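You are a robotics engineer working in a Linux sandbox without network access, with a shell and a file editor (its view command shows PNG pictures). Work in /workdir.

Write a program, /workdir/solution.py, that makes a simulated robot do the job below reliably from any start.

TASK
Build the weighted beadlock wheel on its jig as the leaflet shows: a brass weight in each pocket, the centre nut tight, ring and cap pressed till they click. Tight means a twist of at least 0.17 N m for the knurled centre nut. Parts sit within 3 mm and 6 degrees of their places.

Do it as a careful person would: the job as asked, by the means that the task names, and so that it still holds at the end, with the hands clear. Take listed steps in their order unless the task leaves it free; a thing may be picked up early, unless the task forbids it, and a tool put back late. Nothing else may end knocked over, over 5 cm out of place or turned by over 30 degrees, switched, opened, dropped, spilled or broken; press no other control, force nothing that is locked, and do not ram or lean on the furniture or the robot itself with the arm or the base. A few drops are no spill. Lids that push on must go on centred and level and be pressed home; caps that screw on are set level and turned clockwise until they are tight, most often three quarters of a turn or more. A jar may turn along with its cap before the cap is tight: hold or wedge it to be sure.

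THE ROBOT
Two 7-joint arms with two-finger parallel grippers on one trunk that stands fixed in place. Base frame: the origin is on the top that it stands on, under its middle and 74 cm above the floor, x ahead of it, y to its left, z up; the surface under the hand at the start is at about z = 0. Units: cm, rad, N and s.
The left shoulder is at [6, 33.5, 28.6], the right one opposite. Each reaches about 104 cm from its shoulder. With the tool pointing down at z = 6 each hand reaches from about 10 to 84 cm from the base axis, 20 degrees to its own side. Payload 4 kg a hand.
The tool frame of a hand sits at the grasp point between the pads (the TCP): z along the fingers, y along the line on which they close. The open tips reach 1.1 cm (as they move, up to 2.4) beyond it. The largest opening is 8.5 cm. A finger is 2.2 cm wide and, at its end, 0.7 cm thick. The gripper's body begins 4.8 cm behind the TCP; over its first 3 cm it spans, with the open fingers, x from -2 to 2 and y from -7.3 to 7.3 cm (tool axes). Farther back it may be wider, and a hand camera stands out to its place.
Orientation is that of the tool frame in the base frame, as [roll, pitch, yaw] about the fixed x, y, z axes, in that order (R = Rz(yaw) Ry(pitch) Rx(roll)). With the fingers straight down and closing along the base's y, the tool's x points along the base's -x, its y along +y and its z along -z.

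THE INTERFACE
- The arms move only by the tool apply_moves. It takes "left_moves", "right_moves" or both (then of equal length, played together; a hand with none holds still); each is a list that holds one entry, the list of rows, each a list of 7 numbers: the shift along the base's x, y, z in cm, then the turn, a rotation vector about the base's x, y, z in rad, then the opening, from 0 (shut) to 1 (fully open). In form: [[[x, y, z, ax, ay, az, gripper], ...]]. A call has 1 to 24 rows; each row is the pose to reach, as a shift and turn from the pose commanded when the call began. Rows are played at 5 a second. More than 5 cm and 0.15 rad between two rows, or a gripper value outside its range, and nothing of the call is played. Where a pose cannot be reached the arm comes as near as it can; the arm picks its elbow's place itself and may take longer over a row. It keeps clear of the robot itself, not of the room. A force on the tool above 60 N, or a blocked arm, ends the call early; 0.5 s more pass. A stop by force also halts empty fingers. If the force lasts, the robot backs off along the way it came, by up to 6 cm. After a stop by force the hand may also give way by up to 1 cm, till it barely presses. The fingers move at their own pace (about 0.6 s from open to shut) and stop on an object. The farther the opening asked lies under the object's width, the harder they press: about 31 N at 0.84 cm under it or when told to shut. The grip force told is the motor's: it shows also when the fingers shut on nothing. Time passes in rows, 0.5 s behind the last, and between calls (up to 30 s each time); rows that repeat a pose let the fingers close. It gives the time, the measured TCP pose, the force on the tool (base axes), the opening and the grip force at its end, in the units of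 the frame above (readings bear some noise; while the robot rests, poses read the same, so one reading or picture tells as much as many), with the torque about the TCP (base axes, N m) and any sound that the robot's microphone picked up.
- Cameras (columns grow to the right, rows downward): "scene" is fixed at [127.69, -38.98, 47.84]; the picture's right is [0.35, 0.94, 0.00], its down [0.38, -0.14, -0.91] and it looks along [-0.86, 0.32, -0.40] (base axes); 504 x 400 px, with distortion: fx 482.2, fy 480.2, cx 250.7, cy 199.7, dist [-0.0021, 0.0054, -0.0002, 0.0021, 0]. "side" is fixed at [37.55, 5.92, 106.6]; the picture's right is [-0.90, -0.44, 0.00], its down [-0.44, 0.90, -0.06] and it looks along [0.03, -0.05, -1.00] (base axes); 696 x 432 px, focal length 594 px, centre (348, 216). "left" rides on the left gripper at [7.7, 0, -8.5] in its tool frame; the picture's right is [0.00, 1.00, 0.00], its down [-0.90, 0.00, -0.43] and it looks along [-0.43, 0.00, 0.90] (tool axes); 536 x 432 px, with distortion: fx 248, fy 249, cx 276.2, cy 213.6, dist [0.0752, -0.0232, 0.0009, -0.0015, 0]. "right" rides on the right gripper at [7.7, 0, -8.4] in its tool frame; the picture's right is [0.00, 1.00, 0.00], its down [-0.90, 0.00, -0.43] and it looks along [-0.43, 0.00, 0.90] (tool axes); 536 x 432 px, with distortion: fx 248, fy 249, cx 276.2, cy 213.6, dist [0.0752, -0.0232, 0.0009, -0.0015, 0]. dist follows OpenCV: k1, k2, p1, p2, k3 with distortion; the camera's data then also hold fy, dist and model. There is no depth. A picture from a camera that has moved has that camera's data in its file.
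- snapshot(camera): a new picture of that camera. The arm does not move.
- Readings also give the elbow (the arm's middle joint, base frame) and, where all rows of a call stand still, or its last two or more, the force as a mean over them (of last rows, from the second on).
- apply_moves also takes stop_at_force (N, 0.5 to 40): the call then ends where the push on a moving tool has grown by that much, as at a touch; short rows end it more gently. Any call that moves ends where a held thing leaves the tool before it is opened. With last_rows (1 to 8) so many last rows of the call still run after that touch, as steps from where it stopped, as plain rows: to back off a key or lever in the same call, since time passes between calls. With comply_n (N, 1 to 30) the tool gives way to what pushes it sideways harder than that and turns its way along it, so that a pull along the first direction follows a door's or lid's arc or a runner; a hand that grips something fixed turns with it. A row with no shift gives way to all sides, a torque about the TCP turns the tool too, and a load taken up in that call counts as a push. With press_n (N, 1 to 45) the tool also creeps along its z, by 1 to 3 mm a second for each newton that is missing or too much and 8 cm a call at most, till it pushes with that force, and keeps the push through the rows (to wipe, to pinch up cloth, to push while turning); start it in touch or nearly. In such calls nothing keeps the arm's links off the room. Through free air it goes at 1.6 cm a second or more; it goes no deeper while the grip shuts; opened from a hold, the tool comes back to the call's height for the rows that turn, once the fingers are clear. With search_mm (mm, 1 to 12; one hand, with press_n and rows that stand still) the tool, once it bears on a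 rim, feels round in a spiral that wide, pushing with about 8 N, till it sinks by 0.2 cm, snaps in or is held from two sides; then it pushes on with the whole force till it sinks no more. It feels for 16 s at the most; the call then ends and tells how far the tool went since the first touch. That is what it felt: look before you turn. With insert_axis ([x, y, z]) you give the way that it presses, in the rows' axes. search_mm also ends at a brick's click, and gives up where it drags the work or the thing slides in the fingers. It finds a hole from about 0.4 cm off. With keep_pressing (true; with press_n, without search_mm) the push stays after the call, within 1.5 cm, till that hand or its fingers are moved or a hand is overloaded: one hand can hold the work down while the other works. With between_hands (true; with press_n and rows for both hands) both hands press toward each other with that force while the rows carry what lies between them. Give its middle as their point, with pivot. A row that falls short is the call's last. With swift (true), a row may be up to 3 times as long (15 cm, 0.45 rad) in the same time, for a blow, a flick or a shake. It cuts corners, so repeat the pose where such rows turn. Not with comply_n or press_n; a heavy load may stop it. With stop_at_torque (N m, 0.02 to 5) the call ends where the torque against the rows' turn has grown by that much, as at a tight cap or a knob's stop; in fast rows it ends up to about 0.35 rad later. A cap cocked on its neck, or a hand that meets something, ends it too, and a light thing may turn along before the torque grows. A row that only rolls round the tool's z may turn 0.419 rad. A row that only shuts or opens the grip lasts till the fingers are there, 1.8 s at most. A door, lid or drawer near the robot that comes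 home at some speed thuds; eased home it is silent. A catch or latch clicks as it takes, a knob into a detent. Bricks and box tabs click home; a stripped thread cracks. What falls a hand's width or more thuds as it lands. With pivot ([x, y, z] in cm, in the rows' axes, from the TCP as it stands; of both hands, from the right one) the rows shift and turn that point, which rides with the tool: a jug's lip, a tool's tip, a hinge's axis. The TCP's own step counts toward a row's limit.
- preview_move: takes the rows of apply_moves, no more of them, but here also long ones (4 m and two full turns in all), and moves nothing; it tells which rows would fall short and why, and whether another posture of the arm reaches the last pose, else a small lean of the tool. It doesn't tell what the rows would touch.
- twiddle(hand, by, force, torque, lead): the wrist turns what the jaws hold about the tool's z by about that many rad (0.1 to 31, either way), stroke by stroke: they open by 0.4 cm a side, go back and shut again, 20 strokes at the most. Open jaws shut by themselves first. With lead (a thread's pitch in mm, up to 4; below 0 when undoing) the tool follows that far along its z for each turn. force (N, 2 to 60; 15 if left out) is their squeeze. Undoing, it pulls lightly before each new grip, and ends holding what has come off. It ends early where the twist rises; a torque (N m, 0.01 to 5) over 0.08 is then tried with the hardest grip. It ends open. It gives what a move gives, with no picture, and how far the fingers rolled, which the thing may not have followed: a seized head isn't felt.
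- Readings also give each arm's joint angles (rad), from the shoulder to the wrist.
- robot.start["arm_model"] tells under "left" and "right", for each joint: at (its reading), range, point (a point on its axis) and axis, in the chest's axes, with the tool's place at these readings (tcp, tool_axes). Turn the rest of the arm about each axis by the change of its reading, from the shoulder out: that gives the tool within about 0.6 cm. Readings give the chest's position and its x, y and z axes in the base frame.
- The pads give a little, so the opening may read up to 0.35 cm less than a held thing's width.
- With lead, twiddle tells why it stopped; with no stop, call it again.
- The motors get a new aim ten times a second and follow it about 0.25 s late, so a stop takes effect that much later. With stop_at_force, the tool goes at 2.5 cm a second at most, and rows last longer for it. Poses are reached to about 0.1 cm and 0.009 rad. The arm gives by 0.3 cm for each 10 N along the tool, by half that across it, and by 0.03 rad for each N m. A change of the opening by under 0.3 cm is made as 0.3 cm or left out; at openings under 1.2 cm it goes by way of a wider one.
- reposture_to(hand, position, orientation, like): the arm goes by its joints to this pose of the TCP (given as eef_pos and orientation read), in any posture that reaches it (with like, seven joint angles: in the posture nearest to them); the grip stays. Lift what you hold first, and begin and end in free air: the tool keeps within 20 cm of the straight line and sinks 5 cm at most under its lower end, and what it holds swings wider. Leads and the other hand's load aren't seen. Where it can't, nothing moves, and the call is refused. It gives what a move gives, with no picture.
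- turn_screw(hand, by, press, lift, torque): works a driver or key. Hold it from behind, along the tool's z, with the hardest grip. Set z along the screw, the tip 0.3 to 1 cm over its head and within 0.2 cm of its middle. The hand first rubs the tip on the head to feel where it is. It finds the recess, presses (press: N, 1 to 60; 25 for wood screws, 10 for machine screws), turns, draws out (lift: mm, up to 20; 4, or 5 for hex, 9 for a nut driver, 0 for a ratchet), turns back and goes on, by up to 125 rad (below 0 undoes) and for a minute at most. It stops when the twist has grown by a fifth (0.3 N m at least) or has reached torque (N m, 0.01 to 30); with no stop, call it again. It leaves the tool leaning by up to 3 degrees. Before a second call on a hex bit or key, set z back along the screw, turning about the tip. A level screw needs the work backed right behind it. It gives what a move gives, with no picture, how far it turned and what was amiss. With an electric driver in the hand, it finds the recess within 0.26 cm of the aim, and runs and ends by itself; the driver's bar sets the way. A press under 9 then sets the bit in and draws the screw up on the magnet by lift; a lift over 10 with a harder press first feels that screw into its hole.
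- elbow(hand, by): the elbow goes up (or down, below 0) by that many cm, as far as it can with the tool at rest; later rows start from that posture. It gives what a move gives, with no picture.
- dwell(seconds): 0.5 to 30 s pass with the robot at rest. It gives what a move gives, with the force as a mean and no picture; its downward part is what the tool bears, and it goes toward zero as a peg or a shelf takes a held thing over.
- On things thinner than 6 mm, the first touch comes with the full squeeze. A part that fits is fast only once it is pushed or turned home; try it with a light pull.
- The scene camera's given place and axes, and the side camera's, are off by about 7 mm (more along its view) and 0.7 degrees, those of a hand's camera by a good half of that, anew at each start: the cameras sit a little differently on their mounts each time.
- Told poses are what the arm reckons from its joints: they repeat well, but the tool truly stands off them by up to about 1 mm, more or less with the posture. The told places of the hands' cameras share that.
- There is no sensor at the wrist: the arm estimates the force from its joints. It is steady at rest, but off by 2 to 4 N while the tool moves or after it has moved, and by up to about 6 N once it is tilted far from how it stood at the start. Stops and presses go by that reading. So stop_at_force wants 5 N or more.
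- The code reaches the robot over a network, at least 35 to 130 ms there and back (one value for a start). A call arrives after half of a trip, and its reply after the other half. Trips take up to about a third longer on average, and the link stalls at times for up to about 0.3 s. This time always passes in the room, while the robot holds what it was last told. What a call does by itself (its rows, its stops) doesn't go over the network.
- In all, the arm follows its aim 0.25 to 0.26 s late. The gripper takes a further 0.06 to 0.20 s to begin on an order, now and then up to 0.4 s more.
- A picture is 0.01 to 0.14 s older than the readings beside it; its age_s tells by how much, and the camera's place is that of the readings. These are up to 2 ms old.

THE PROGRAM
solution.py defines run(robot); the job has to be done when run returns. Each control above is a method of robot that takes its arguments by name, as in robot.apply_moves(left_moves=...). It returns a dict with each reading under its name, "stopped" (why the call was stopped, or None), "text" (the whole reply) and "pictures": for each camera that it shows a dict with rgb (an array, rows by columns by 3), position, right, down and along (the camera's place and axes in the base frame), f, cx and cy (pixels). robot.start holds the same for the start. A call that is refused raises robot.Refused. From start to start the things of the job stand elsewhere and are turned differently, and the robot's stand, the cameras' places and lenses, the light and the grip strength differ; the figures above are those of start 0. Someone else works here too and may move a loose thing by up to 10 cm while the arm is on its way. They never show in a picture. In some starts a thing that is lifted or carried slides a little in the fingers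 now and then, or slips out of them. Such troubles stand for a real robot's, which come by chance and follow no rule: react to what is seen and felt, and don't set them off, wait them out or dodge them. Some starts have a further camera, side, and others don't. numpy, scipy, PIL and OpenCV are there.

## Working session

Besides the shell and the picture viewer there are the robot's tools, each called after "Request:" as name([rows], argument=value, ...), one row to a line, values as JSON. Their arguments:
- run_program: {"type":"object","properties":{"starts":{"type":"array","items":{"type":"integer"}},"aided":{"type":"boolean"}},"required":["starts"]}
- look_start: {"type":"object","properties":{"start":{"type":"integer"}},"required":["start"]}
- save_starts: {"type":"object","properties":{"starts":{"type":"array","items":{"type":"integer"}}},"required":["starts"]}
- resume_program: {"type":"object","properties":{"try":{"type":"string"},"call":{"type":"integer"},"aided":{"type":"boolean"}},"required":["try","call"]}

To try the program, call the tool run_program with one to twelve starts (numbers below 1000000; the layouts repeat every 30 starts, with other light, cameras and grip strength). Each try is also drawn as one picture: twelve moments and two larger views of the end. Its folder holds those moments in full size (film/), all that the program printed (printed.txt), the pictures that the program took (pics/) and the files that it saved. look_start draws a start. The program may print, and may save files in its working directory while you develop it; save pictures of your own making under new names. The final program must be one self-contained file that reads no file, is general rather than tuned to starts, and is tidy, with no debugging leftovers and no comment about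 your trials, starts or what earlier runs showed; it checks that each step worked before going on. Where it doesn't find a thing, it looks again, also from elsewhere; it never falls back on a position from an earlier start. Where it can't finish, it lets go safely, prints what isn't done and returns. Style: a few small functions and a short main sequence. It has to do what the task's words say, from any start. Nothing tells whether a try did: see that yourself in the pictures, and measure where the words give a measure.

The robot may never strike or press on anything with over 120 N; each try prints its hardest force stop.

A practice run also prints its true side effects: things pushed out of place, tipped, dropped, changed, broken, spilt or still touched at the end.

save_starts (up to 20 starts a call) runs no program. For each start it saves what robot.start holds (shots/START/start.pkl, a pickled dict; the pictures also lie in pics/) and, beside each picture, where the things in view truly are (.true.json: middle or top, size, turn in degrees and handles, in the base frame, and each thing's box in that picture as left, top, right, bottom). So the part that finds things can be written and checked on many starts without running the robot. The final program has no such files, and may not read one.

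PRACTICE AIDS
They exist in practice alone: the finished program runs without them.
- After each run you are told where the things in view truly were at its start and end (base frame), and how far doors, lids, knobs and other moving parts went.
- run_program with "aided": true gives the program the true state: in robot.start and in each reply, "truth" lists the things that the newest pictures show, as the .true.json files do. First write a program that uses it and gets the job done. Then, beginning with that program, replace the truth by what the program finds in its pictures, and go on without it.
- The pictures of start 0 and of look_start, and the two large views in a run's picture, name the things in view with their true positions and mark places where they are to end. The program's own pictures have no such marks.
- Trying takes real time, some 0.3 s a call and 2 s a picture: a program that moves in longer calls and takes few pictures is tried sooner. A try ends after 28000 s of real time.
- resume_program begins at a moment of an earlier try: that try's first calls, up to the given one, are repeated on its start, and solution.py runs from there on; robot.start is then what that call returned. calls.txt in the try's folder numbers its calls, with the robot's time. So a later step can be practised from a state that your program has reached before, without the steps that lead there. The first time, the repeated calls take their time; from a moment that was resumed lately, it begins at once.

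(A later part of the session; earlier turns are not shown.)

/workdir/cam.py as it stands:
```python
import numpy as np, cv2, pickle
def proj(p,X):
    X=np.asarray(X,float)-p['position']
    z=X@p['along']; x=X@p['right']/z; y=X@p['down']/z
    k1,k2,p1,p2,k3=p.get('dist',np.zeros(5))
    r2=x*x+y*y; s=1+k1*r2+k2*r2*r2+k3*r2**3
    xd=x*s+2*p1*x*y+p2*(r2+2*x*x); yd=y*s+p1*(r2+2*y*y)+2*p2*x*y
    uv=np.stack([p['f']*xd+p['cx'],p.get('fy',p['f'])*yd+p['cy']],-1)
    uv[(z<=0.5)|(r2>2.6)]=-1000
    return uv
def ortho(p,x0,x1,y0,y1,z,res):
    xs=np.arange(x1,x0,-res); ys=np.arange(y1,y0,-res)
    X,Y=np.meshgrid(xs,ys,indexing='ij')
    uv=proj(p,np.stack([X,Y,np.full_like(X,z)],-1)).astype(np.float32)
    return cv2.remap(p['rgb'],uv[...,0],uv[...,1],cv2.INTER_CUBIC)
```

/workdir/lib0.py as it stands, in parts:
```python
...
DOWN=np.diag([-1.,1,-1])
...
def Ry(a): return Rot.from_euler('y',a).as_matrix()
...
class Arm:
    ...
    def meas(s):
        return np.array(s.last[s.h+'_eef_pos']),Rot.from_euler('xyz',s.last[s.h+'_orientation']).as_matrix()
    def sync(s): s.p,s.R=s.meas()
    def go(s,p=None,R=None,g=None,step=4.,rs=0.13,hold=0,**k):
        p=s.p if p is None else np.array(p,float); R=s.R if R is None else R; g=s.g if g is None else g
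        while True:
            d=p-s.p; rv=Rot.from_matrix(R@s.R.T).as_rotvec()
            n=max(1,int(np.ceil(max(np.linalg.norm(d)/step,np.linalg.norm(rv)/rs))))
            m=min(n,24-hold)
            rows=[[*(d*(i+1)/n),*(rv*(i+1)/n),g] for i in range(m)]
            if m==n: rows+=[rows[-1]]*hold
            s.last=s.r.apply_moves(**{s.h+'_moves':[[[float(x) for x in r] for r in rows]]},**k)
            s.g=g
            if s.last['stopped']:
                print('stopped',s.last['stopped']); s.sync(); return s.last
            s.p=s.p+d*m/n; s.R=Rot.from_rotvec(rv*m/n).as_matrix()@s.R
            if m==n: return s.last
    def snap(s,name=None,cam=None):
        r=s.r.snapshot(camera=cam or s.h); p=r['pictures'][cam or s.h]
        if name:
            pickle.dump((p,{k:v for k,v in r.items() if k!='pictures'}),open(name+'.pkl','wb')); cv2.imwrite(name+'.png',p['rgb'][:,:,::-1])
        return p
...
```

```bash
cd /workdir; python3 -c "
from cam import *
ims=[]
for s in (16,24,21,27,7,17):
    d=pickle.load(open(f'shots/{s}/start.pkl','rb'))
    im=cv2.resize(d['pictures']['scene']['rgb'][:,:,::-1],(660,524),interpolation=cv2.INTER_CUBIC)
    cv2.putText(im,str(s),(5,25),0,1,(0,255,255),2)
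    ims.append(im)
for s in (16,24,21):
    d=pickle.load(open(f'shots/{s}/start.pkl','rb'))
    im=cv2.resize(d['pictures']['side']['rgb'][:,:,::-1],(660,410),interpolation=cv2.INTER_CUBIC)
    ims.append(im)
cv2.imwrite('pics/m.png',np.vstack([np.hstack(ims[i*3:i*3+3]) for i in range(3)]))
for s in range(30):
    d=pickle.load(open(f'shots/{s}/start.pkl','rb'))
    p=d['pictures']; print(s,p['side']['position'],p['side']['rgb'].shape,p['scene']['rgb'].shape,p['left']['rgb'].shape,p['left']['f'],p['right']['f'],p['left']['dist'][:2], d['arm_model']['left']['point'][0])
"
```

```text
0 [ 37.55   5.92 106.6 ] (432, 696, 3) (400, 504, 3) (432, 536, 3) 248.0 248.0 [ 0.0752 -0.0232] [6.0, 33.0, -12.83]
1 [-13.21  40.66  76.11] (432, 696, 3) (400, 504, 3) (432, 536, 3) 248.0 248.0 [ 0.0752 -0.0232] [6.0, 33.0, -12.83]
2 [ 15.15  11.13 103.34] (432, 696, 3) (400, 504, 3) (432, 536, 3) 248.0 248.0 [ 0.0752 -0.0232] [6.0, 33.0, -12.83]
3 [-21.65 -32.53  87.19] (432, 696, 3) (400, 504, 3) (432, 536, 3) 248.0 248.0 [ 0.0752 -0.0232] [6.0, 33.0, -12.83]
4 [  1.17  12.7  106.46] (432, 696, 3) (400, 504, 3) (432, 536, 3) 248.0 248.0 [ 0.0752 -0.0232] [6.0, 33.0, -12.83]
5 [13.58  0.5  99.05] (432, 696, 3) (400, 504, 3) (432, 536, 3) 248.0 248.0 [ 0.0752 -0.0232] [6.0, 33.0, -12.83]
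6 [ -6.46   9.16 102.62] (432, 696, 3) (400, 504, 3) (432, 536, 3) 248.0 248.0 [ 0.0752 -0.0232] [6.0, 33.0, -12.83]
7 [ -7.25  16.86 102.35] (432, 696, 3) (400, 504, 3) (432, 536, 3) 248.0 248.0 [ 0.0752 -0.0232] [6.0, 33.0, -12.83]
8 [  7.07   6.56 107.64] (432, 696, 3) (400, 504, 3) (432, 536, 3) 248.0 248.0 [ 0.0752 -0.0232] [6.0, 33.0, -12.83]
9 [ -6.01 -10.75  98.32] (432, 696, 3) (400, 504, 3) (432, 536, 3) 248.0 248.0 [ 0.0752 -0.0232] [6.0, 33.0, -12.83]
10 [ 26.12  -1.24 102.31] (432, 696, 3) (400, 504, 3) (432, 536, 3) 248.0 248.0 [ 0.0752 -0.0232] [6.0, 33.0, -12.83]
11 [-7.74  8.02 99.86] (432, 696, 3) (400, 504, 3) (432, 536, 3) 248.0 248.0 [ 0.0752 -0.0232] [6.0, 33.0, -12.83]
12 [  2.47  -3.88 105.97] (432, 696, 3) (400, 504, 3) (432, 536, 3) 248.0 248.0 [ 0.0752 -0.0232] [6.0, 33.0, -12.83]
13 [ 44.28 -12.63 105.5 ] (432, 696, 3) (400, 504, 3) (432, 536, 3) 248.0 248.0 [ 0.0752 -0.0232] [6.0, 33.0, -12.83]
14 [ 20.91   1.66 106.23] (432, 696, 3) (400, 504, 3) (432, 536, 3) 248.0 248.0 [ 0.0752 -0.0232] [6.0, 33.0, -12.83]
15 [  0.83   0.78 105.84] (432, 696, 3) (400, 504, 3) (432, 536, 3) 248.0 248.0 [ 0.0752 -0.0232] [6.0, 33.0, -12.83]
16 [ -3.17   1.88 110.5 ] (432, 696, 3) (400, 504, 3) (432, 536, 3) 248.0 248.0 [ 0.0752 -0.0232] [6.0, 33.0, -12.83]
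17 [ 53.83 -25.34 107.6 ] (432, 696, 3) (400, 504, 3) (432, 536, 3) 248.0 248.0 [ 0.0752 -0.0232] [6.0, 33.0, -12.83]
18 [  6.48  -6.58 103.95] (432, 696, 3) (400, 504, 3) (432, 536, 3) 248.0 248.0 [ 0.0752 -0.0232] [6.0, 33.0, -12.83]
19 [  2.97   1.41 106.49] (432, 696, 3) (400, 504, 3) (432, 536, 3) 248.0 248.0 [ 0.0752 -0.0232] [6.0, 33.0, -12.83]
20 [ -0.44   2.76 106.67] (432, 696, 3) (400, 504, 3) (432, 536, 3) 248.0 248.0 [ 0.0752 -0.0232] [6.0, 33.0, -12.83]
21 [  1.45   4.32 102.07] (432, 696, 3) (400, 504, 3) (432, 536, 3) 248.0 248.0 [ 0.0752 -0.0232] [6.0, 33.0, -12.83]
22 [ -1.71   3.4  107.3 ] (432, 696, 3) (400, 504, 3) (432, 536, 3) 248.0 248.0 [ 0.0752 -0.0232] [6.0, 33.0, -12.83]
23 [ -0.58   6.4  106.84] (432, 696, 3) (400, 504, 3) (432, 536, 3) 248.0 248.0 [ 0.0752 -0.0232] [6.0, 33.0, -12.83]
24 [  1.11 -23.31 104.9 ] (432, 696, 3) (400, 504, 3) (432, 536, 3) 248.0 248.0 [ 0.0752 -0.0232] [6.0, 33.0, -12.83]
25 [ -1.     0.43 105.96] (432, 696, 3) (400, 504, 3) (432, 536, 3) 248.0 248.0 [ 0.0752 -0.0232] [6.0, 33.0, -12.83]
26 [  7.61 -19.31 105.06] (432, 696, 3) (400, 504, 3) (432, 536, 3) 248.0 248.0 [ 0.0752 -0.0232] [6.0, 33.0, -12.83]
27 [  3.1   -1.15 108.45] (432, 696, 3) (400, 504, 3) (432, 536, 3) 248.0 248.0 [ 0.0752 -0.0232] [6.0, 33.0, -12.83]
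28 [  3.07  -8.36 105.95] (432, 696, 3) (400, 504, 3) (432, 536, 3) 248.0 248.0 [ 0.0752 -0.0232] [6.0, 33.0, -12.83]
29 [  7.79  -5.99 109.2 ] (432, 696, 3) (400, 504, 3) (432, 536, 3) 248.0 248.0 [ 0.0752 -0.0232] [6.0, 33.0, -12.83]
```

View /workdir/pics/m.png

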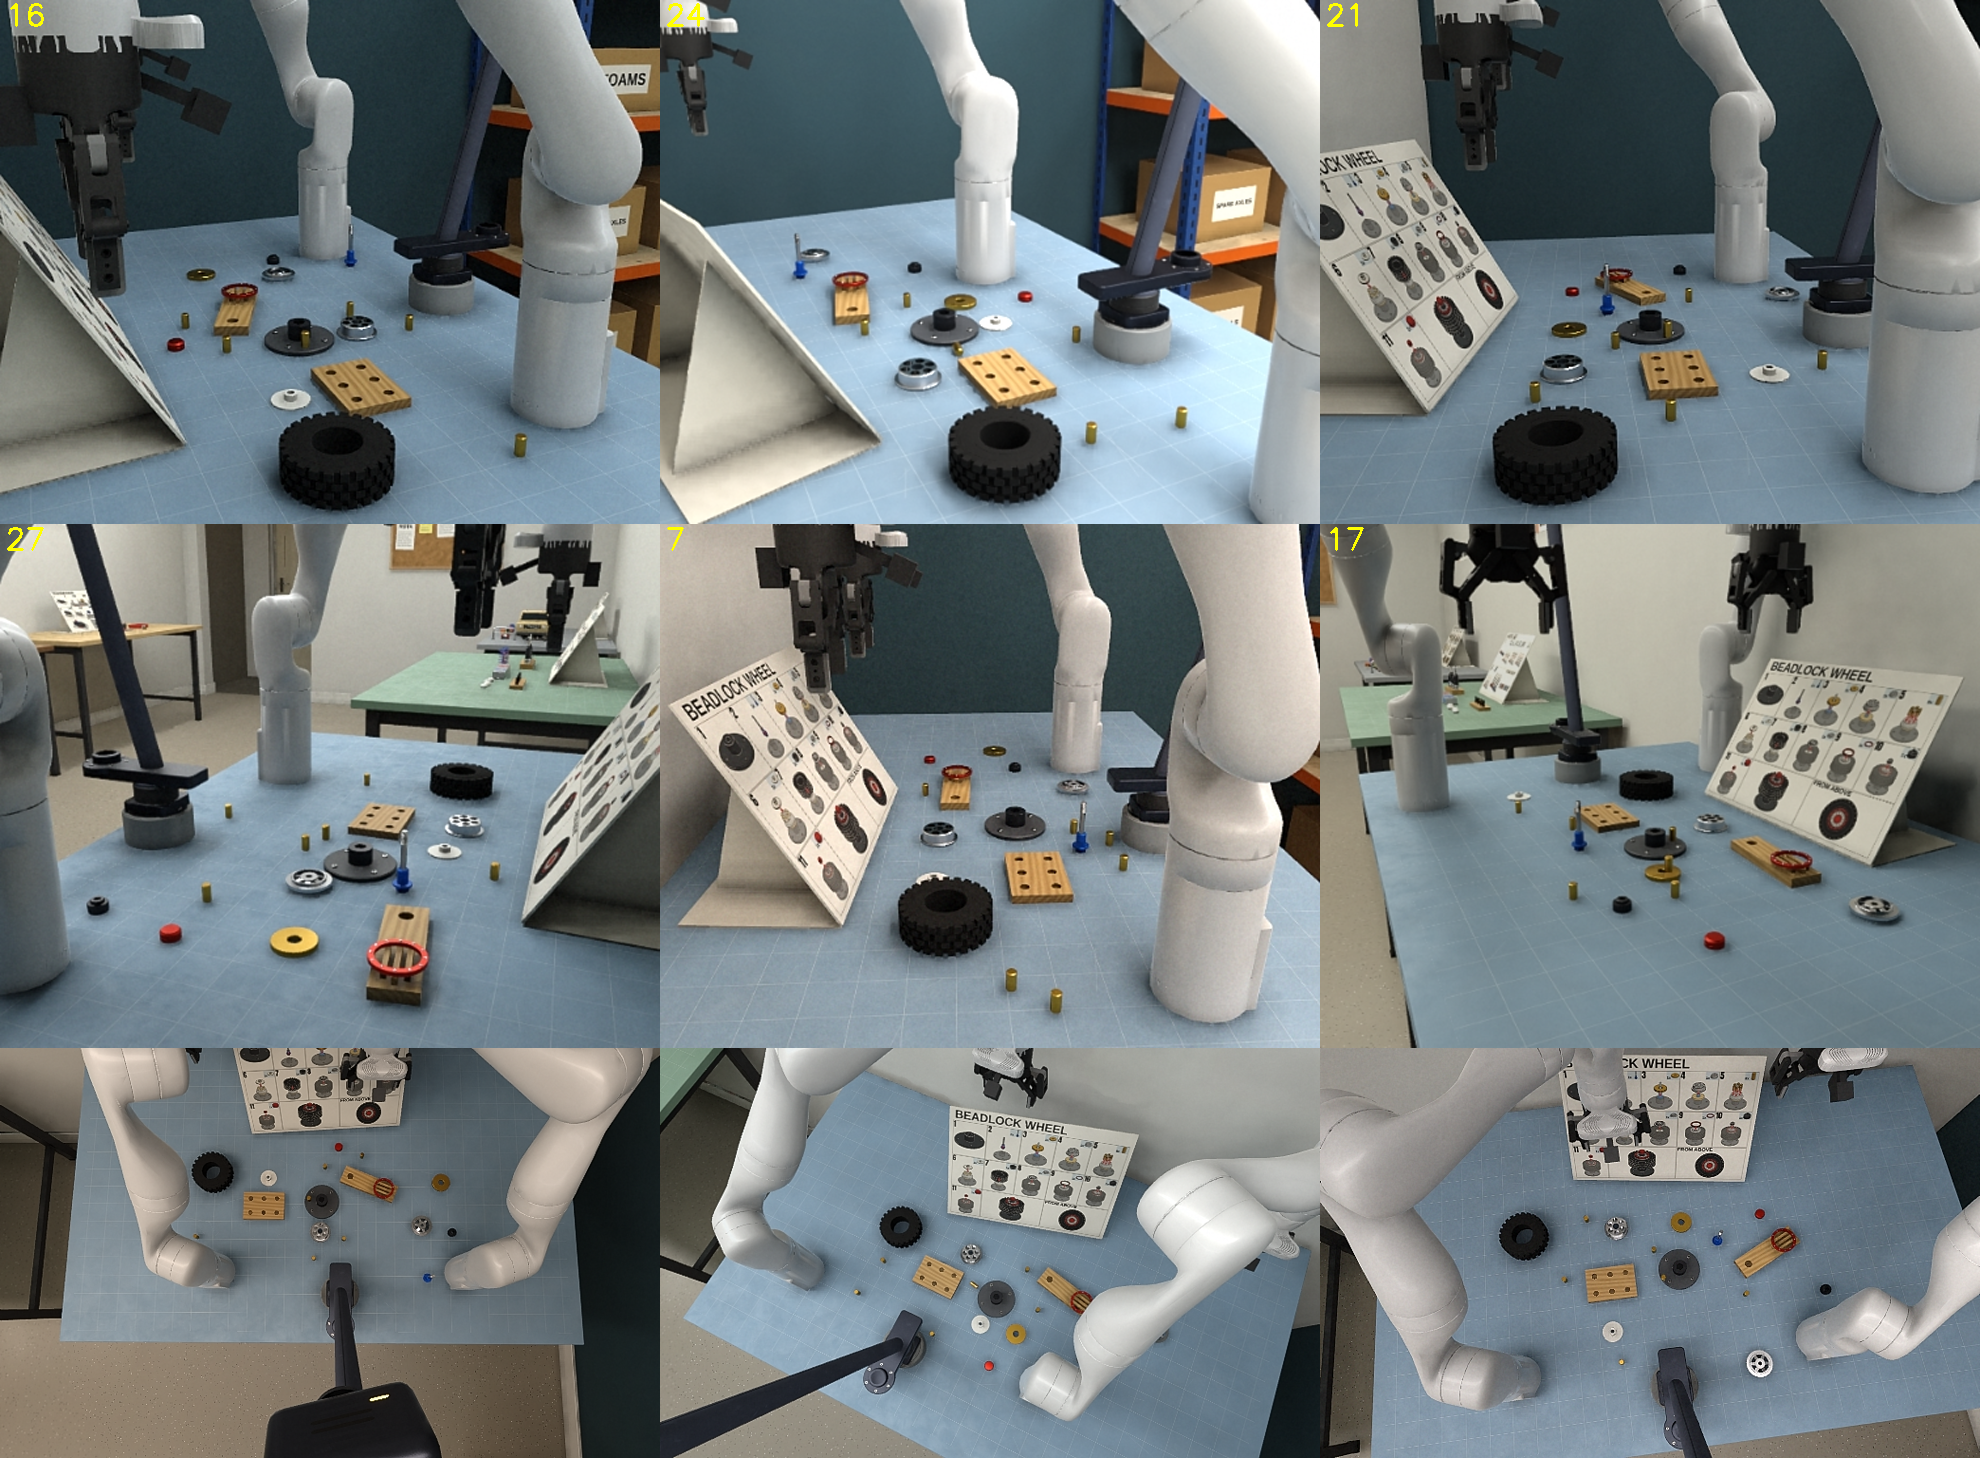

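```bash
cd /workdir
python3 - <<'E'
s=open('lib0.py').read()
s=s.replace("""            s.p=s.p+d*m/n; s.R=Rot.from_rotvec(rv*m/n).as_matrix()@s.R
""","""            s.p=s.p+d*m/n; s.R=Rot.from_rotvec(rv*m/n).as_matrix()@s.R
            if np.linalg.norm(s.meas()[0]-s.p)>1.0:
                print('SHORT',s.p,s.last['text']); s.sync(); return s.last
""")
s+='''
def extra(r):
    std=('time_s','left_eef','left_ori','left_wrist','left_open','left_grasp','left_joint','left_elbow','right_eef','right_ori','right_wrist','right_open','right_grasp','right_joint','right_elbow','chest')
    return [l for l in r['text'].split('\\n') if not l.startswith(std)]
def st(A,tag=''):
    r=A.last;h=A.h
    print(tag,r[h+'_eef_pos'],'F',r[h+'_wrist_force'],'T',r[h+'_wrist_torque'],'o',r[h+'_opening'],r[h+'_grasp_force'],extra(r))
'''
open('lib0.py','w').write(s)
E
cat > ex3.py <<'E'
def run(robot):
    L=Arm(robot,'left'); A=Arm(robot,'right')
    T={t['name']:t for t in robot.start['truth']}
    L.go([30,50,35])
    r=robot.preview_move(right_moves=[[[-28,-8,-10,0,0,0,1],[-34,-8,-20,0,0,0,1]]]); print(r)
    r=robot.preview_move(right_moves=[[[-5,0,0,0,0,0,1]]]); print(r)
    r=robot.preview_move(right_moves=[[[-10,12,0,0,0,0,1],[-38,12,-22,0,0,0,1]]]); print(r)
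    items=[('jig',[29.8,10.6,2])]+[(n.split()[-1] if 'rim' not in n else n.split()[-2],T[n]['centre']) for n in T if n not in('leaflet','ring rest')]
    items.sort(key=lambda t:t[1][1])
    for n,c in items:
        c=np.array(c,float)
        if n=='weight': c=np.array([34.9,-1.1,1.1])
        if n in('disc','plate','tyre'): continue
        if c[1]>20 and A is not L:
            A.go([35,-30,30],DOWN); A=L
        z={'jig':5.5,'hub':4,'ring':4.5}.get(n,3.3)
        A.go([A.p[0],A.p[1],15],DOWN,1)
        if n!='hub':
            A.go([c[0]+2,c[1],15]); A.go([c[0]+2,c[1],z]); A.snap(n+'_a')
            A.go([c[0]+2,c[1],15])
        if n in('hub','nut','cap','inner','outer'):
            R=Ry(-0.6)@DOWN
            A.go([c[0],c[1],15],R); 
            if n=='hub': A.go([c[0]-6,c[1],15]); A.go([c[0]-6,c[1],5]); A.go([c[0]+2,c[1],5.5])
            else: A.go([c[0]+0.5,c[1],4.5])
            A.snap(n+'_s'); st(A,n)
            A.go([A.p[0]-(6 if n=='hub' else 0),c[1],15])
E
cat lib0.py ex3.py > solution.py
```

```text
(no output)
```

Request:
run_program(starts=[8], aided=true)

```text
start 8: the program ran to its end; ended at 70 s after 63 calls; force stops 0; side effects: none; picture: runs/006_start8/film.png
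truly, at the start (base frame, cm): hex hub middle [51.6, -23.8, 3.9], turned -70.0 degrees; brass disc middle [10.1, -20.4, 0.4], turned 51.0 degrees; inner rim middle [35.0, 46.1, 0.9], turned -71.0 degrees; trail tyre middle [41.9, 30.5, 1.9], turned -87.0 degrees; retaining plate middle [17.6, 41.0, 0.6], turned 40.0 degrees; spoked outer rim middle [26.2, 2.7, 0.6], turned -153.0 degrees; brass weight middle [24.7, 44.5, 1.1], turned 66.0 degrees; brass weight middle [39.9, 2.4, 1.1], turned -12.0 degrees; brass weight middle [32.7, 27.6, 1.1], turned -114.0 degrees; brass weight middle [34.9, -1.1, 1.1], turned -173.0 degrees; brass weight middle [23.9, 24.3, 1.1], turned -147.0 degrees; brass weight middle [33.0, 20.9, 1.1], turned 91.0 degrees; beadlock ring middle [40.1, -16.4, 2.5], turned -81.0 degrees; knurled centre nut middle [26.4, -12.3, 0.8], turned 160.0 degrees; hub cap middle [47.4, -13.6, 0.6], turned 32.0 degrees; ring rest middle [39.4, -12.3, 1.1], turned -81.0 degrees
truly, at the end (base frame, cm): hex hub middle [51.6, -23.8, 3.9], turned -70.0 degrees; brass disc middle [10.1, -20.4, 0.4], turned 51.0 degrees; inner rim middle [35.0, 46.1, 0.9], turned -71.0 degrees; trail tyre middle [41.9, 30.5, 1.9], turned -87.0 degrees; retaining plate middle [17.6, 41.0, 0.6], turned 40.0 degrees; spoked outer rim middle [26.2, 2.7, 0.6], turned -153.0 degrees; brass weight middle [24.7, 44.5, 1.1], turned 66.0 degrees; brass weight middle [39.9, 2.4, 1.1], turned -12.0 degrees; brass weight middle [32.7, 27.6, 1.1], turned -114.0 degrees; brass weight middle [34.9, -1.1, 1.1], turned -173.0 degrees; brass weight middle [23.9, 24.3, 1.1], turned -147.0 degrees; brass weight middle [33.0, 20.9, 1.1], turned 91.0 degrees; beadlock ring middle [40.1,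 -16.4, 2.5], turned -81.0 degrees; knurled centre nut middle [26.4, -12.3, 0.8], turned 160.0 degrees; hub cap middle [47.4, -13.6, 0.6], turned 32.0 degrees; weight block middle [18.6, 24.6, 0.6], turned -65.0 degrees
.4, -0.7, -1.2]
left_wrist_torque: [-0.04, -0.22, 0.12]
left_opening: 8.53
left_grasp_force: 0.1
left_joint angles: [-1.728, 0.71, -2.014, 1.737, 0.639, 1.719, 2.848]
left_elbow: [0.37, 59.42, 60.91]
right_eef_pos: [26.53, -12.11, 12.83]
right_orientation: [-3.138, 0.588, 3.138]
right_wrist_force: [-1.7, 0.2, 2.0]
right_wrist_torque: [0.07, -0.18, 0.13]
right_opening: 8.53
right_grasp_force: 0.2
right_joint angles: [0.496, 0.923, -1.508, 2.529, 1.333, 1.595, 0.204]
right_elbow: [35.71, -18.29, 54.49]
right hand out of reach, approached as far as the arm can: row 1 (row 1: joint 4 at its end (1 is at the shoulder); short by 1.3 cm and 0.0 rad)
right joints allow a turn about the tool's z of: [3.316, -2.967]
chest position: [-0.01, 0.0, 28.58]
chest axes: [[1.0, -0.0001, 0.0], [0.0001, 1.0, 0.0], [0.0, 0.0, 1.0]]
nut [26.53, -12.11, 12.83] F [-1.7, 0.2, 2.0] T [0.07, -0.18, 0.13] o 8.53 0.2 ['right hand out of reach, approached as far as the arm can: row 1 (row 1: joint 4 at its end (1 is at the shoulder); short by 1.3 cm and 0.0 rad)', "right joints allow a turn about the tool's z of: [3.316, -2.967]"]
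outer [26.66, 2.68, 4.33] F [-2.1, 0.2, -0.4] T [0.1, -0.3, 0.11] o 8.53 0.1 ["right joints allow a turn about the tool's z of: [3.316, -2.618]"]
SHORT [35.5 46.1  4.5] time_s: 69.5
left_eef_pos: [35.42, 46.17, 14.46]
left_orientation: [-3.138, 0.508, 3.14]
left_wrist_force: [-1.0, 0.8, 1.4]
left_wrist_torque: [-0.21, 0.07, 0.12]
left_opening: 8.53
left_grasp_force: 0.0
left_joint angles: [-1.785, 0.656, -1.501, 2.531, 1.522, 0.426, 2.21]
left_elbow: [-0.4, 57.32, 62.3]
left hand out of reach, approached as far as the arm can: row 1 (row 1: joint 4 at its end (1 is at the shoulder); short by 3.0 cm and 0.0 rad)
right_eef_pos: [34.92, -30.02, 29.89]
right_orientation: [-3.14, 0.009, -3.136]
right_wrist_force: [0.0, 0.7, -0.3]
right_wrist_torque: [-0.1, 0.13, 0.02]
right_opening: 8.53
right_grasp_force: 0.0
right_joint angles: [-0.871, 0.932, -2.105, 1.89, 0.792, 1.772, 1.866]
right_elbow: [26.38, -59.6, 54.08]
left joints allow a turn about the tool's z of: [0.873, -6.283]
chest position: [-0.0, 0.0, 28.58]
chest axes: [[1.0, 0.0, 0.0], [0.0, 1.0, 0.0], [0.0, 0.0, 1.0]]
inner [35.42, 46.17, 14.46] F [-1.0, 0.8, 1.4] T [-0.21, 0.07, 0.12] o 8.53 0.0 ['left hand out of reach, approached as far as the arm can: row 1 (row 1: joint 4 at its end (1 is at the shoulder); short by 3.0 cm and 0.0 rad)', "left joints allow a turn about the tool's z of: [0.873, -6.283]"]
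```

```bash
cd /workdir/runs/006_start8; head -3 printed.txt | cut -c1-900; python3 -c "
import cv2,numpy as np,glob
def c(n,cy=200):
    im=cv2.imread(n+'.png')
    x0,y0=(276-95,cy-95)
    im=im[y0:y0+190,x0:x0+190]
    im=np.clip((im/255.)**0.7*255,0,255).astype(np.uint8)
    im=cv2.resize(im,(475,475),interpolation=cv2.INTER_LANCZOS4)
    cv2.putText(im,n,(5,20),0,0.7,(0,255,255),2)
    return im
N='jig_a inner_a outer_a ring_a nut_a cap_a weight_a hub_s cap_s outer_s nut_s inner_s'.split()
rows=[np.hstack([c(n,210 if n[-1]=='a' else 200) for n in N[i:i+4]]) for i in (0,4,8)]
cv2.imwrite('/workdir/pics/m.png',np.vstack(rows))
"
```

```text
{'stopped': None, 'text': 'right hand would fall short: row 2 (row 2: joint 4 at its end (1 is at the shoulder); short by 11.1 cm and 0.0 rad; no clear posture reaches the last pose from here; it does with the tool turned by [-0.524, 0.0, 0.0] rad about the base axes)', 'right hand would fall short': 'row 2 (row 2: joint 4 at its end (1 is at the shoulder); short by 11.1 cm and 0.0 rad; no clear posture reaches the last pose from here; it does with the tool turned by [-0.524, 0.0, 0.0] rad about the base axes)', 'truth': [{'name': 'hex hub', 'centre': [51.6, -23.8, 3.9], 'size': [2.4, 2.4, 7.8], 'yaw': -70.0, 'tilt': 0, 'foot_top_z': [0.0, 7.8]}, {'name': 'brass disc', 'centre': [10.1, -20.4, 0.4], 'size': [5.0, 5.0, 0.7], 'yaw': 51.0, 'tilt': 0, 'foot_top_z': [0.0, 0.7]}, {'name': 'inner rim', 'centre': [35.0, 46.1, 0.9], 'size': [5.7, 5.7, 1.8], 'yaw': -71.0, 'tilt': 0, 'foot_top_z': [
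{'stopped': None, 'text': 'every row is in reach', 'every row is in reach': '', 'truth': [{'name': 'hex hub', 'centre': [51.6, -23.8, 3.9], 'size': [2.4, 2.4, 7.8], 'yaw': -70.0, 'tilt': 0, 'foot_top_z': [0.0, 7.8]}, {'name': 'brass disc', 'centre': [10.1, -20.4, 0.4], 'size': [5.0, 5.0, 0.7], 'yaw': 51.0, 'tilt': 0, 'foot_top_z': [0.0, 0.7]}, {'name': 'inner rim', 'centre': [35.0, 46.1, 0.9], 'size': [5.7, 5.7, 1.8], 'yaw': -71.0, 'tilt': 0, 'foot_top_z': [0.0, 1.8]}, {'name': 'trail tyre', 'centre': [41.9, 30.5, 1.9], 'size': [10.8, 10.8, 3.8], 'yaw': -87.0, 'tilt': 0, 'foot_top_z': [0.0, 3.8]}, {'name': 'retaining plate', 'centre': [17.6, 41.0, 0.6], 'size': [4.6, 4.6, 1.1], 'yaw': 40.0, 'tilt': 0, 'foot_top_z': [0.0, 1.1]}, {'name': 'spoked outer rim', 'centre': [26.2, 2.7, 0.6], 'size': [5.7, 5.7, 1.2], 'yaw': -153.0, 'tilt': 0, 'foot_top_z': [0.0, 1.3]}, {'name': 'brass weight', 'c
{'stopped': None, 'text': "right hand would fall short: row 2 (row 2: the arm would meet the robot's body; short by 4.6 cm and 0.0 rad; no clear posture reaches the last pose from here; it does with the tool turned by [-0.524, 0.0, 0.0] rad about the base axes)", 'right hand would fall short': "row 2 (row 2: the arm would meet the robot's body; short by 4.6 cm and 0.0 rad; no clear posture reaches the last pose from here; it does with the tool turned by [-0.524, 0.0, 0.0] rad about the base axes)", 'truth': [{'name': 'hex hub', 'centre': [51.6, -23.8, 3.9], 'size': [2.4, 2.4, 7.8], 'yaw': -70.0, 'tilt': 0, 'foot_top_z': [0.0, 7.8]}, {'name': 'brass disc', 'centre': [10.1, -20.4, 0.4], 'size': [5.0, 5.0, 0.7], 'yaw': 51.0, 'tilt': 0, 'foot_top_z': [0.0, 0.7]}, {'name': 'inner rim', 'centre': [35.0, 46.1, 0.9], 'size': [5.7, 5.7, 1.8], 'yaw': -71.0, 'tilt': 0, 'foot_top_z': [0.0, 1.8]}, {'
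```

View /workdir/pics/m.png

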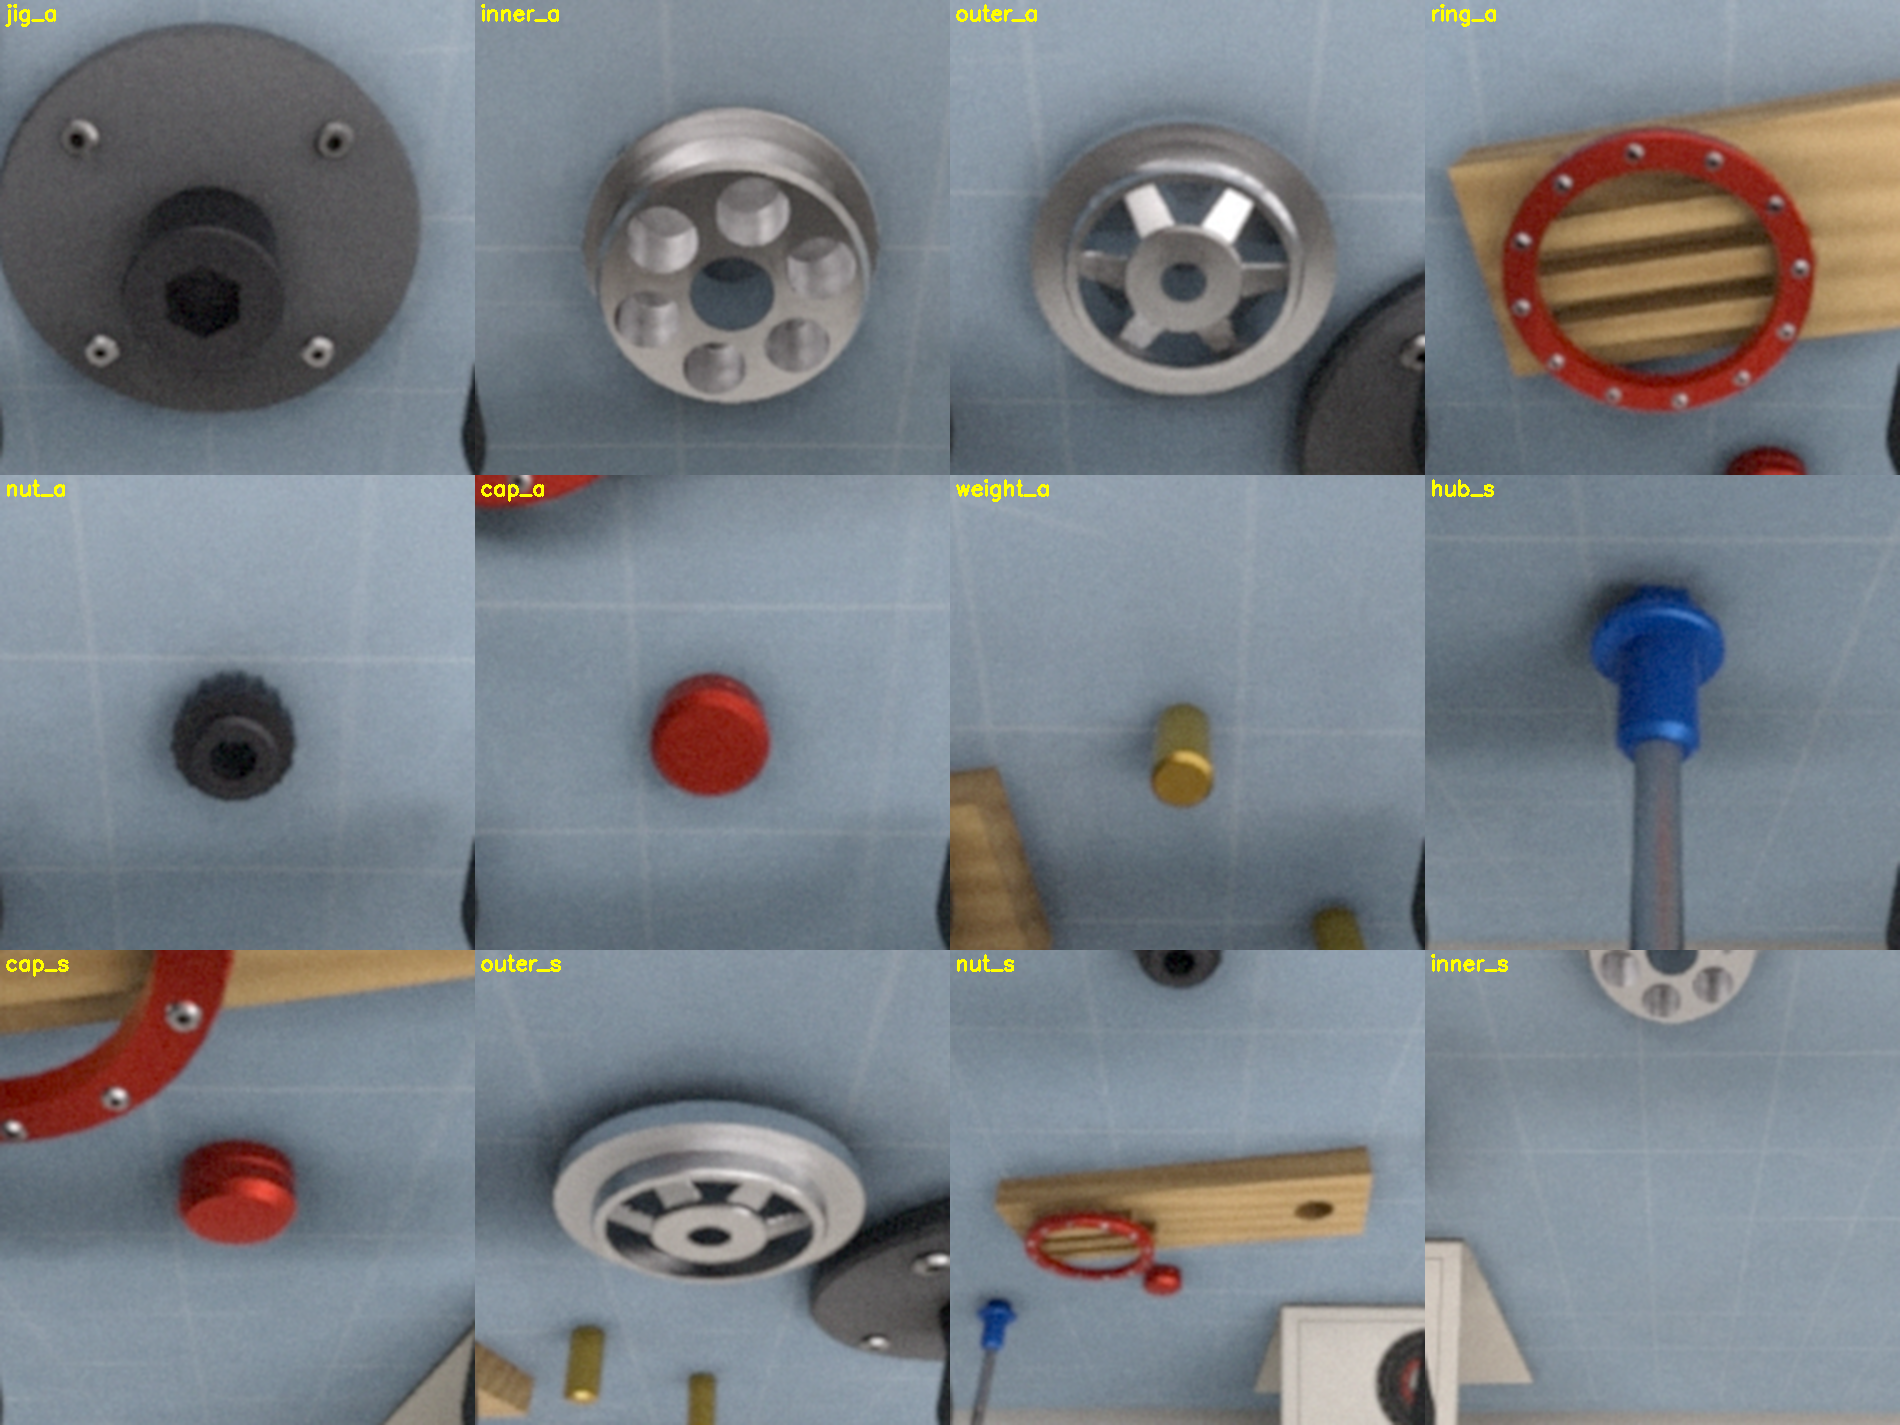

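```bash
cd /workdir
cat > lib1.py <<'E'
import numpy as np, cv2, pickle
from scipy.spatial.transform import Rotation as Rot
F=np.diag([1.,-1,-1])
def Rz(a): return Rot.from_euler('z',a).as_matrix()
def Ry(a): return Rot.from_euler('y',a).as_matrix()
def Rx(a): return Rot.from_euler('x',a).as_matrix()
def ori(yaw,tilt=0.): return Rz(yaw)@Ry(tilt)@F
def wrap(a): return (a+np.pi)%(2*np.pi)-np.pi
def extra(r):
    std=('time_s','left_eef','left_ori','left_wrist','left_open','left_grasp','left_joint','left_elbow','right_eef','right_ori','right_wrist','right_open','right_grasp','right_joint','right_elbow','chest','left joints allow','right joints allow')
    return [l for l in r['text'].split('\n') if not l.startswith(std)]
class Arm:
    def __init__(s,robot,hand):
        s.r=robot; s.h=hand; s.last=robot.start; s.g=min(1,s.last[hand+'_opening']/8.5)
        s.base=np.array([6,33. if hand=='left' else -33.])
    p=property(lambda s:np.array(s.last[s.h+'_eef_pos']))
    R=property(lambda s:Rot.from_euler('xyz',s.last[s.h+'_orientation']).as_matrix())
    q=property(lambda s:np.array(s.last[s.h+'_joint angles']))
    f=property(lambda s:np.array(s.last[s.h+'_wrist_force']))
    o=property(lambda s:s.last[s.h+'_opening'])
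    def play(s,poses,g=None,**k):
        g=s.g if g is None else g
        for i in range(0,len(poses),24):
            p0,R0=s.p,s.R
            rows=[[float(x) for x in (*(p-p0),*Rot.from_matrix(R@R0.T).as_rotvec(),g)] for p,R in poses[i:i+24]]
            s.last=s.r.apply_moves(**{s.h+'_moves':[rows]},**k); s.g=g
            if s.last['stopped'] or 'out of reach' in s.last['text']:
                if not k: print('!!',extra(s.last))
                return False
        return True
    def go(s,p=None,R=None,g=None,step=4.,rs=0.12,hold=0,**k):
        p0,R0=s.p,s.R
        p=p0 if p is None else np.array(p,float); R=R0 if R is None else R
        d=p-p0; rv=Rot.from_matrix(R@R0.T).as_rotvec()
        n=max(1,int(np.ceil(max(np.linalg.norm(d)/step,np.linalg.norm(rv)/rs))))
        return s.play([(p0+d*t,Rot.from_rotvec(rv*t).as_matrix()@R0) for t in list(np.arange(1,n+1)/n)+[1]*hold],g,**k)
    def fine(s,p,R,n=3,tol=0.02):
        for i in range(n):
            if np.linalg.norm(s.p-p)<tol and Rot.from_matrix(R@s.R.T).magnitude()<0.002: break
            s.go(p,R)
    def polar(s,p,yaw,tilt):
        d=np.array(p[:2])-s.base; th=np.arctan2(d[1],d[0])
        return np.array([np.hypot(*d),th,p[2],wrap(yaw-th),tilt])
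    def swing(s,p,yaw,tilt=0.,g=None):
        R=s.R; y0=np.arctan2(R[0,1],-R[1,1]); t0=np.arcsin(-R[2,0])
        a,b=s.polar(s.p,y0,t0),s.polar(p,yaw,tilt); d=b-a
        n=max(1,int(np.ceil(max(np.linalg.norm([d[0],d[1]*max(a[0],b[0]),d[2]])/4,np.hypot(d[1]+d[3],d[4])/0.12))))
        P=[]
        for t in np.arange(1,n+1)/n:
            r,th,z,y,ti=a+d*t
            P.append((np.array([*(s.base+r*np.array([np.cos(th),np.sin(th)])),z]),ori(th+y,ti)))
        return s.play(P,g)
    def out(s,p): d=np.array(p[:2])-s.base; return np.arctan2(d[1],d[0])
    def grip(s,w):
        s.g=float(np.clip(w/8.5,0,1)); s.last=s.r.apply_moves(**{s.h+'_moves':[[[0,0,0,0,0,0,s.g]]]})
    def snap(s,name=None,cam=None):
        r=s.r.snapshot(camera=cam or s.h); p=r['pictures'][cam or s.h]; s.truth=r.get('truth')
        if name:
            pickle.dump((p,{k:v for k,v in s.last.items() if k not in('pictures','truth')},s.truth),open(name+'.pkl','wb')); cv2.imwrite(name+'.png',p['rgb'][:,:,::-1])
        return p
    def st(s,tag='',full=False):
        r=s.last;h=s.h
        print(tag,r[h+'_eef_pos'],*([r[h+'_joint angles'],r[h+'_elbow']] if full else ['F',r[h+'_wrist_force'],'T',r[h+'_wrist_torque'],'o',r[h+'_opening'],r[h+'_grasp_force']]),extra(r) or '')
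def short(n): return n.split()[-2] if n.endswith('rim') else n.split()[-1]
E
cat > ex4.py <<'E'
def run(robot):
    L=Arm(robot,'left'); A=Arm(robot,'right')
    np.set_printoptions(precision=3,suppress=True)
    for X,sg in ((A,-1),(L,1)):
        X.st('start',1)
        p=[32,sg*42,30]; X.swing(p,X.out(p)); X.st('park',1)
    for X,sg in ((A,-1),(L,1)):
        for p,dy,t in (([30,0,15],0,0),([30,0,15],1.5,0),([30,0,15],-1.5,0),([30,0,15],-2.6,0),([15,0,12],0,0),([20,-sg*20,12],0,0),([12,sg*20,12],0,.5),([20,sg*35,12],0,.5),([12,sg*45,12],0,.6),([35,sg*35,12],0,0),([30,0,15],0,0),([32,sg*42,30],0,0)):
            y=X.out(p)+dy
            X.swing(p,y,t); e=X.p-p; er=Rot.from_matrix(X.R@ori(y,t).T).as_rotvec(); X.st(f'{dy} {t}',1)
            errs=[e]
            for i in range(2):
                X.go(p,ori(y,t)); errs.append(X.p-p)
            print('    ',*errs,er,Rot.from_matrix(X.R@ori(y,t).T).as_rotvec())
E
cat lib1.py ex4.py > solution.py
```

```text
(no output)
```

Request:
run_program(starts=[8])

```text
start 8: the program ran to its end; ended at 131 s after 79 calls; force stops 0; side effects: none; picture: runs/007_start8/film.png
truly, at the start (base frame, cm): hex hub middle [51.6, -23.8, 3.9], turned -70.0 degrees; brass disc middle [10.1, -20.4, 0.4], turned 51.0 degrees; inner rim middle [35.0, 46.1, 0.9], turned -71.0 degrees; trail tyre middle [41.9, 30.5, 1.9], turned -87.0 degrees; retaining plate middle [17.6, 41.0, 0.6], turned 40.0 degrees; spoked outer rim middle [26.2, 2.7, 0.6], turned -153.0 degrees; brass weight middle [24.7, 44.5, 1.1], turned 66.0 degrees; brass weight middle [39.9, 2.4, 1.1], turned -12.0 degrees; brass weight middle [32.7, 27.6, 1.1], turned -114.0 degrees; brass weight middle [34.9, -1.1, 1.1], turned -173.0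 degrees; brass weight middle [23.9, 24.3, 1.1], turned -147.0 degrees; brass weight middle [33.0, 20.9, 1.1], turned 91.0 degrees; beadlock ring middle [40.1, -16.4, 2.5], turned -81.0 degrees; knurled centre nut middle [26.4, -12.3, 0.8], turned 160.0 degrees; hub cap middle [47.4, -13.6, 0.6], turned 32.0 degrees; ring rest middle [39.4, -12.3, 1.1], turned -81.0 degrees
truly, at the end (base frame, cm): hex hub middle [51.6, -23.8, 3.9], turned -70.0 degrees; brass disc middle [10.1, -20.4, 0.4], turned 51.0 degrees; inner rim middle [35.0, 46.1, 0.9], turned -71.0 degrees; trail tyre middle [41.9, 30.5, 1.9], turned -87.0 degrees; retaining plate middle [17.6, 41.0, 0.6], turned 40.0 degrees; spoked outer rim middle [26.2, 2.7, 0.6], turned -153.0 degrees; brass weight middle [24.7, 44.5, 1.1], turned 66.0 degrees; brass weight middle [39.9, 2.4, 1.1], turned -12.0 degrees; brass weight middle [32.7, 27.6, 1.1], turned -114.0 degrees; brass weight middle [34.9, -1.1, 1.1], turned -173.0 degrees; brass weight middle [23.9, 24.3, 1.1], turned -147.0 degrees; brass weight middle [33.0, 20.9, 1.1], turned 91.0 degrees; beadlock ring middle [40.1, -16.4, 2.5], turned -81.0 degrees; knurled centre nut middle [26.4, -12.3, 0.8], turned 160.0 degrees; hub cap middle [47.4, -13.6, 0.6], turned 32.0 degrees; weight block middle [18.6, 24.6, 0.6], turned -65.0 degrees
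96, -0.04, 14.94] [0.311, 0.63, -0.955, 1.852, 0.616, 0.99, -0.592] [29.39, 26.3, 62.89] 
     [-0.04 -0.04 -0.06] [-0.02 -0.01 -0.03] [ 0.08 -0.01 -0.02] [ 0.002 -0.003  0.   ] [-0.002  0.005  0.001]
1.5 0 [29.99, 0.02, 15.04] [0.543, 0.49, -0.552, 1.861, 0.321, 0.88, -1.806] [23.07, 23.4, 65.8] 
     [-0.01  0.02  0.04] [0.   0.04 0.02] [0.   0.05 0.02] [-0.003  0.004 -0.002] [ 0.008 -0.003  0.005]
-1.5 0 [30.05, 0.01, 15.02] [0.173, 0.845, -1.311, 1.845, 0.888, 1.197, 0.654] [36.79, 28.72, 57.01] 
     [0.05 0.01 0.02] [-0.06 -0.03  0.01] [0.05 0.02 0.01] [0.001 0.001 0.004] [ 0.001  0.001 -0.003]
-2.6 0 [29.98, -0.06, 14.94] [0.145, 1.026, -1.529, 1.85, 1.052, 1.386, 1.613] [41.5, 29.01, 50.9] 
     [-0.02 -0.06 -0.06] [0.03 0.08 0.  ] [-0.04 -0.05  0.05] [-0.006  0.003 -0.006] [-0.005  0.002  0.004]
0 0 [14.99, -0.02, 11.97] [0.595, 0.585, -0.993, 2.094, 0.677, 0.826, -0.696] [25.29, 20.89, 64.01] 
     [-0.01 -0.02 -0.03] [ 0.01 -0.03 -0.02] [-0.02  0.08  0.08] [ 0.002  0.002 -0.   ] [ 0.002  0.002 -0.002]
0 0 [19.91, -19.98, 11.89] [0.873, 0.92, -0.88, 1.379, 0.726, 1.18, -0.525] [27.91, 8.09, 54.52] 
     [-0.09  0.02 -0.11] [ 0.09 -0.01  0.08] [-0.08 -0.06  0.  ] [ 0.    -0.002  0.006] [-0.005  0.002 -0.004]
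0 0.5 [12.13, 20.09, 12.05] [0.41, 0.611, -0.991, 2.295, 0.417, 1.047, -0.618] [28.01, 24.29, 63.4] 
     [0.13 0.09 0.05] [-0.05 -0.09 -0.11] [0.05 0.03 0.02] [ 0.    -0.003  0.006] [ 0.001 -0.001 -0.001]
0 0.5 [19.9, 34.98, 12.05] [-0.681, 0.485, -0.696, 2.307, 0.262, 0.977, -0.382] [20.51, 45.61, 66.0] 
     [-0.1  -0.02  0.05] [ 0.09  0.04 -0.09] [-0.02  0.01  0.03] [-0.001 -0.001  0.002] [-0.001  0.001 -0.002]
0 0.6 [12.01, 44.94, 11.99] [-1.379, 0.483, -0.349, 2.274, 0.127, 1.014, -0.192] [9.11, 52.1, 66.01] 
     [ 0.01 -0.06 -0.01] [-0.02  0.07  0.  ] [ 0.03 -0.09 -0.01] [ 0.002 -0.002  0.003] [ 0.001  0.007 -0.002]
0 0 [34.94, 35.02, 12.1] [-0.628, 0.356, -0.684, 2.258, 0.372, 0.634, -0.396] [17.2, 41.9, 68.21] 
     [-0.06  0.02  0.1 ] [ 0.07  0.05 -0.05] [-0.03  0.    0.  ] [-0.005 -0.004 -0.003] [ 0.004 -0.002  0.001]
0 0 [29.94, -0.06, 15.02] [0.335, 0.604, -0.901, 1.85, 0.567, 0.969, -0.541] [28.51, 25.98, 63.49] 
     [-0.06 -0.06  0.02] [ 0.08 -0.02  0.04] [-0.03  0.03 -0.07] [-0.     0.004 -0.002] [ 0.    -0.004 -0.001]
0 0 [32.02, 42.03, 29.99] [-0.939, -0.056, -0.557, 1.929, -0.035, 1.255, 0.054] [3.89, 31.22, 70.58] 
     [ 0.02  0.03 -0.01] [0.03 0.01 0.04] [-0.05 -0.01 -0.05] [-0.001 -0.008  0.006] [-0.001  0.004  0.004]
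```

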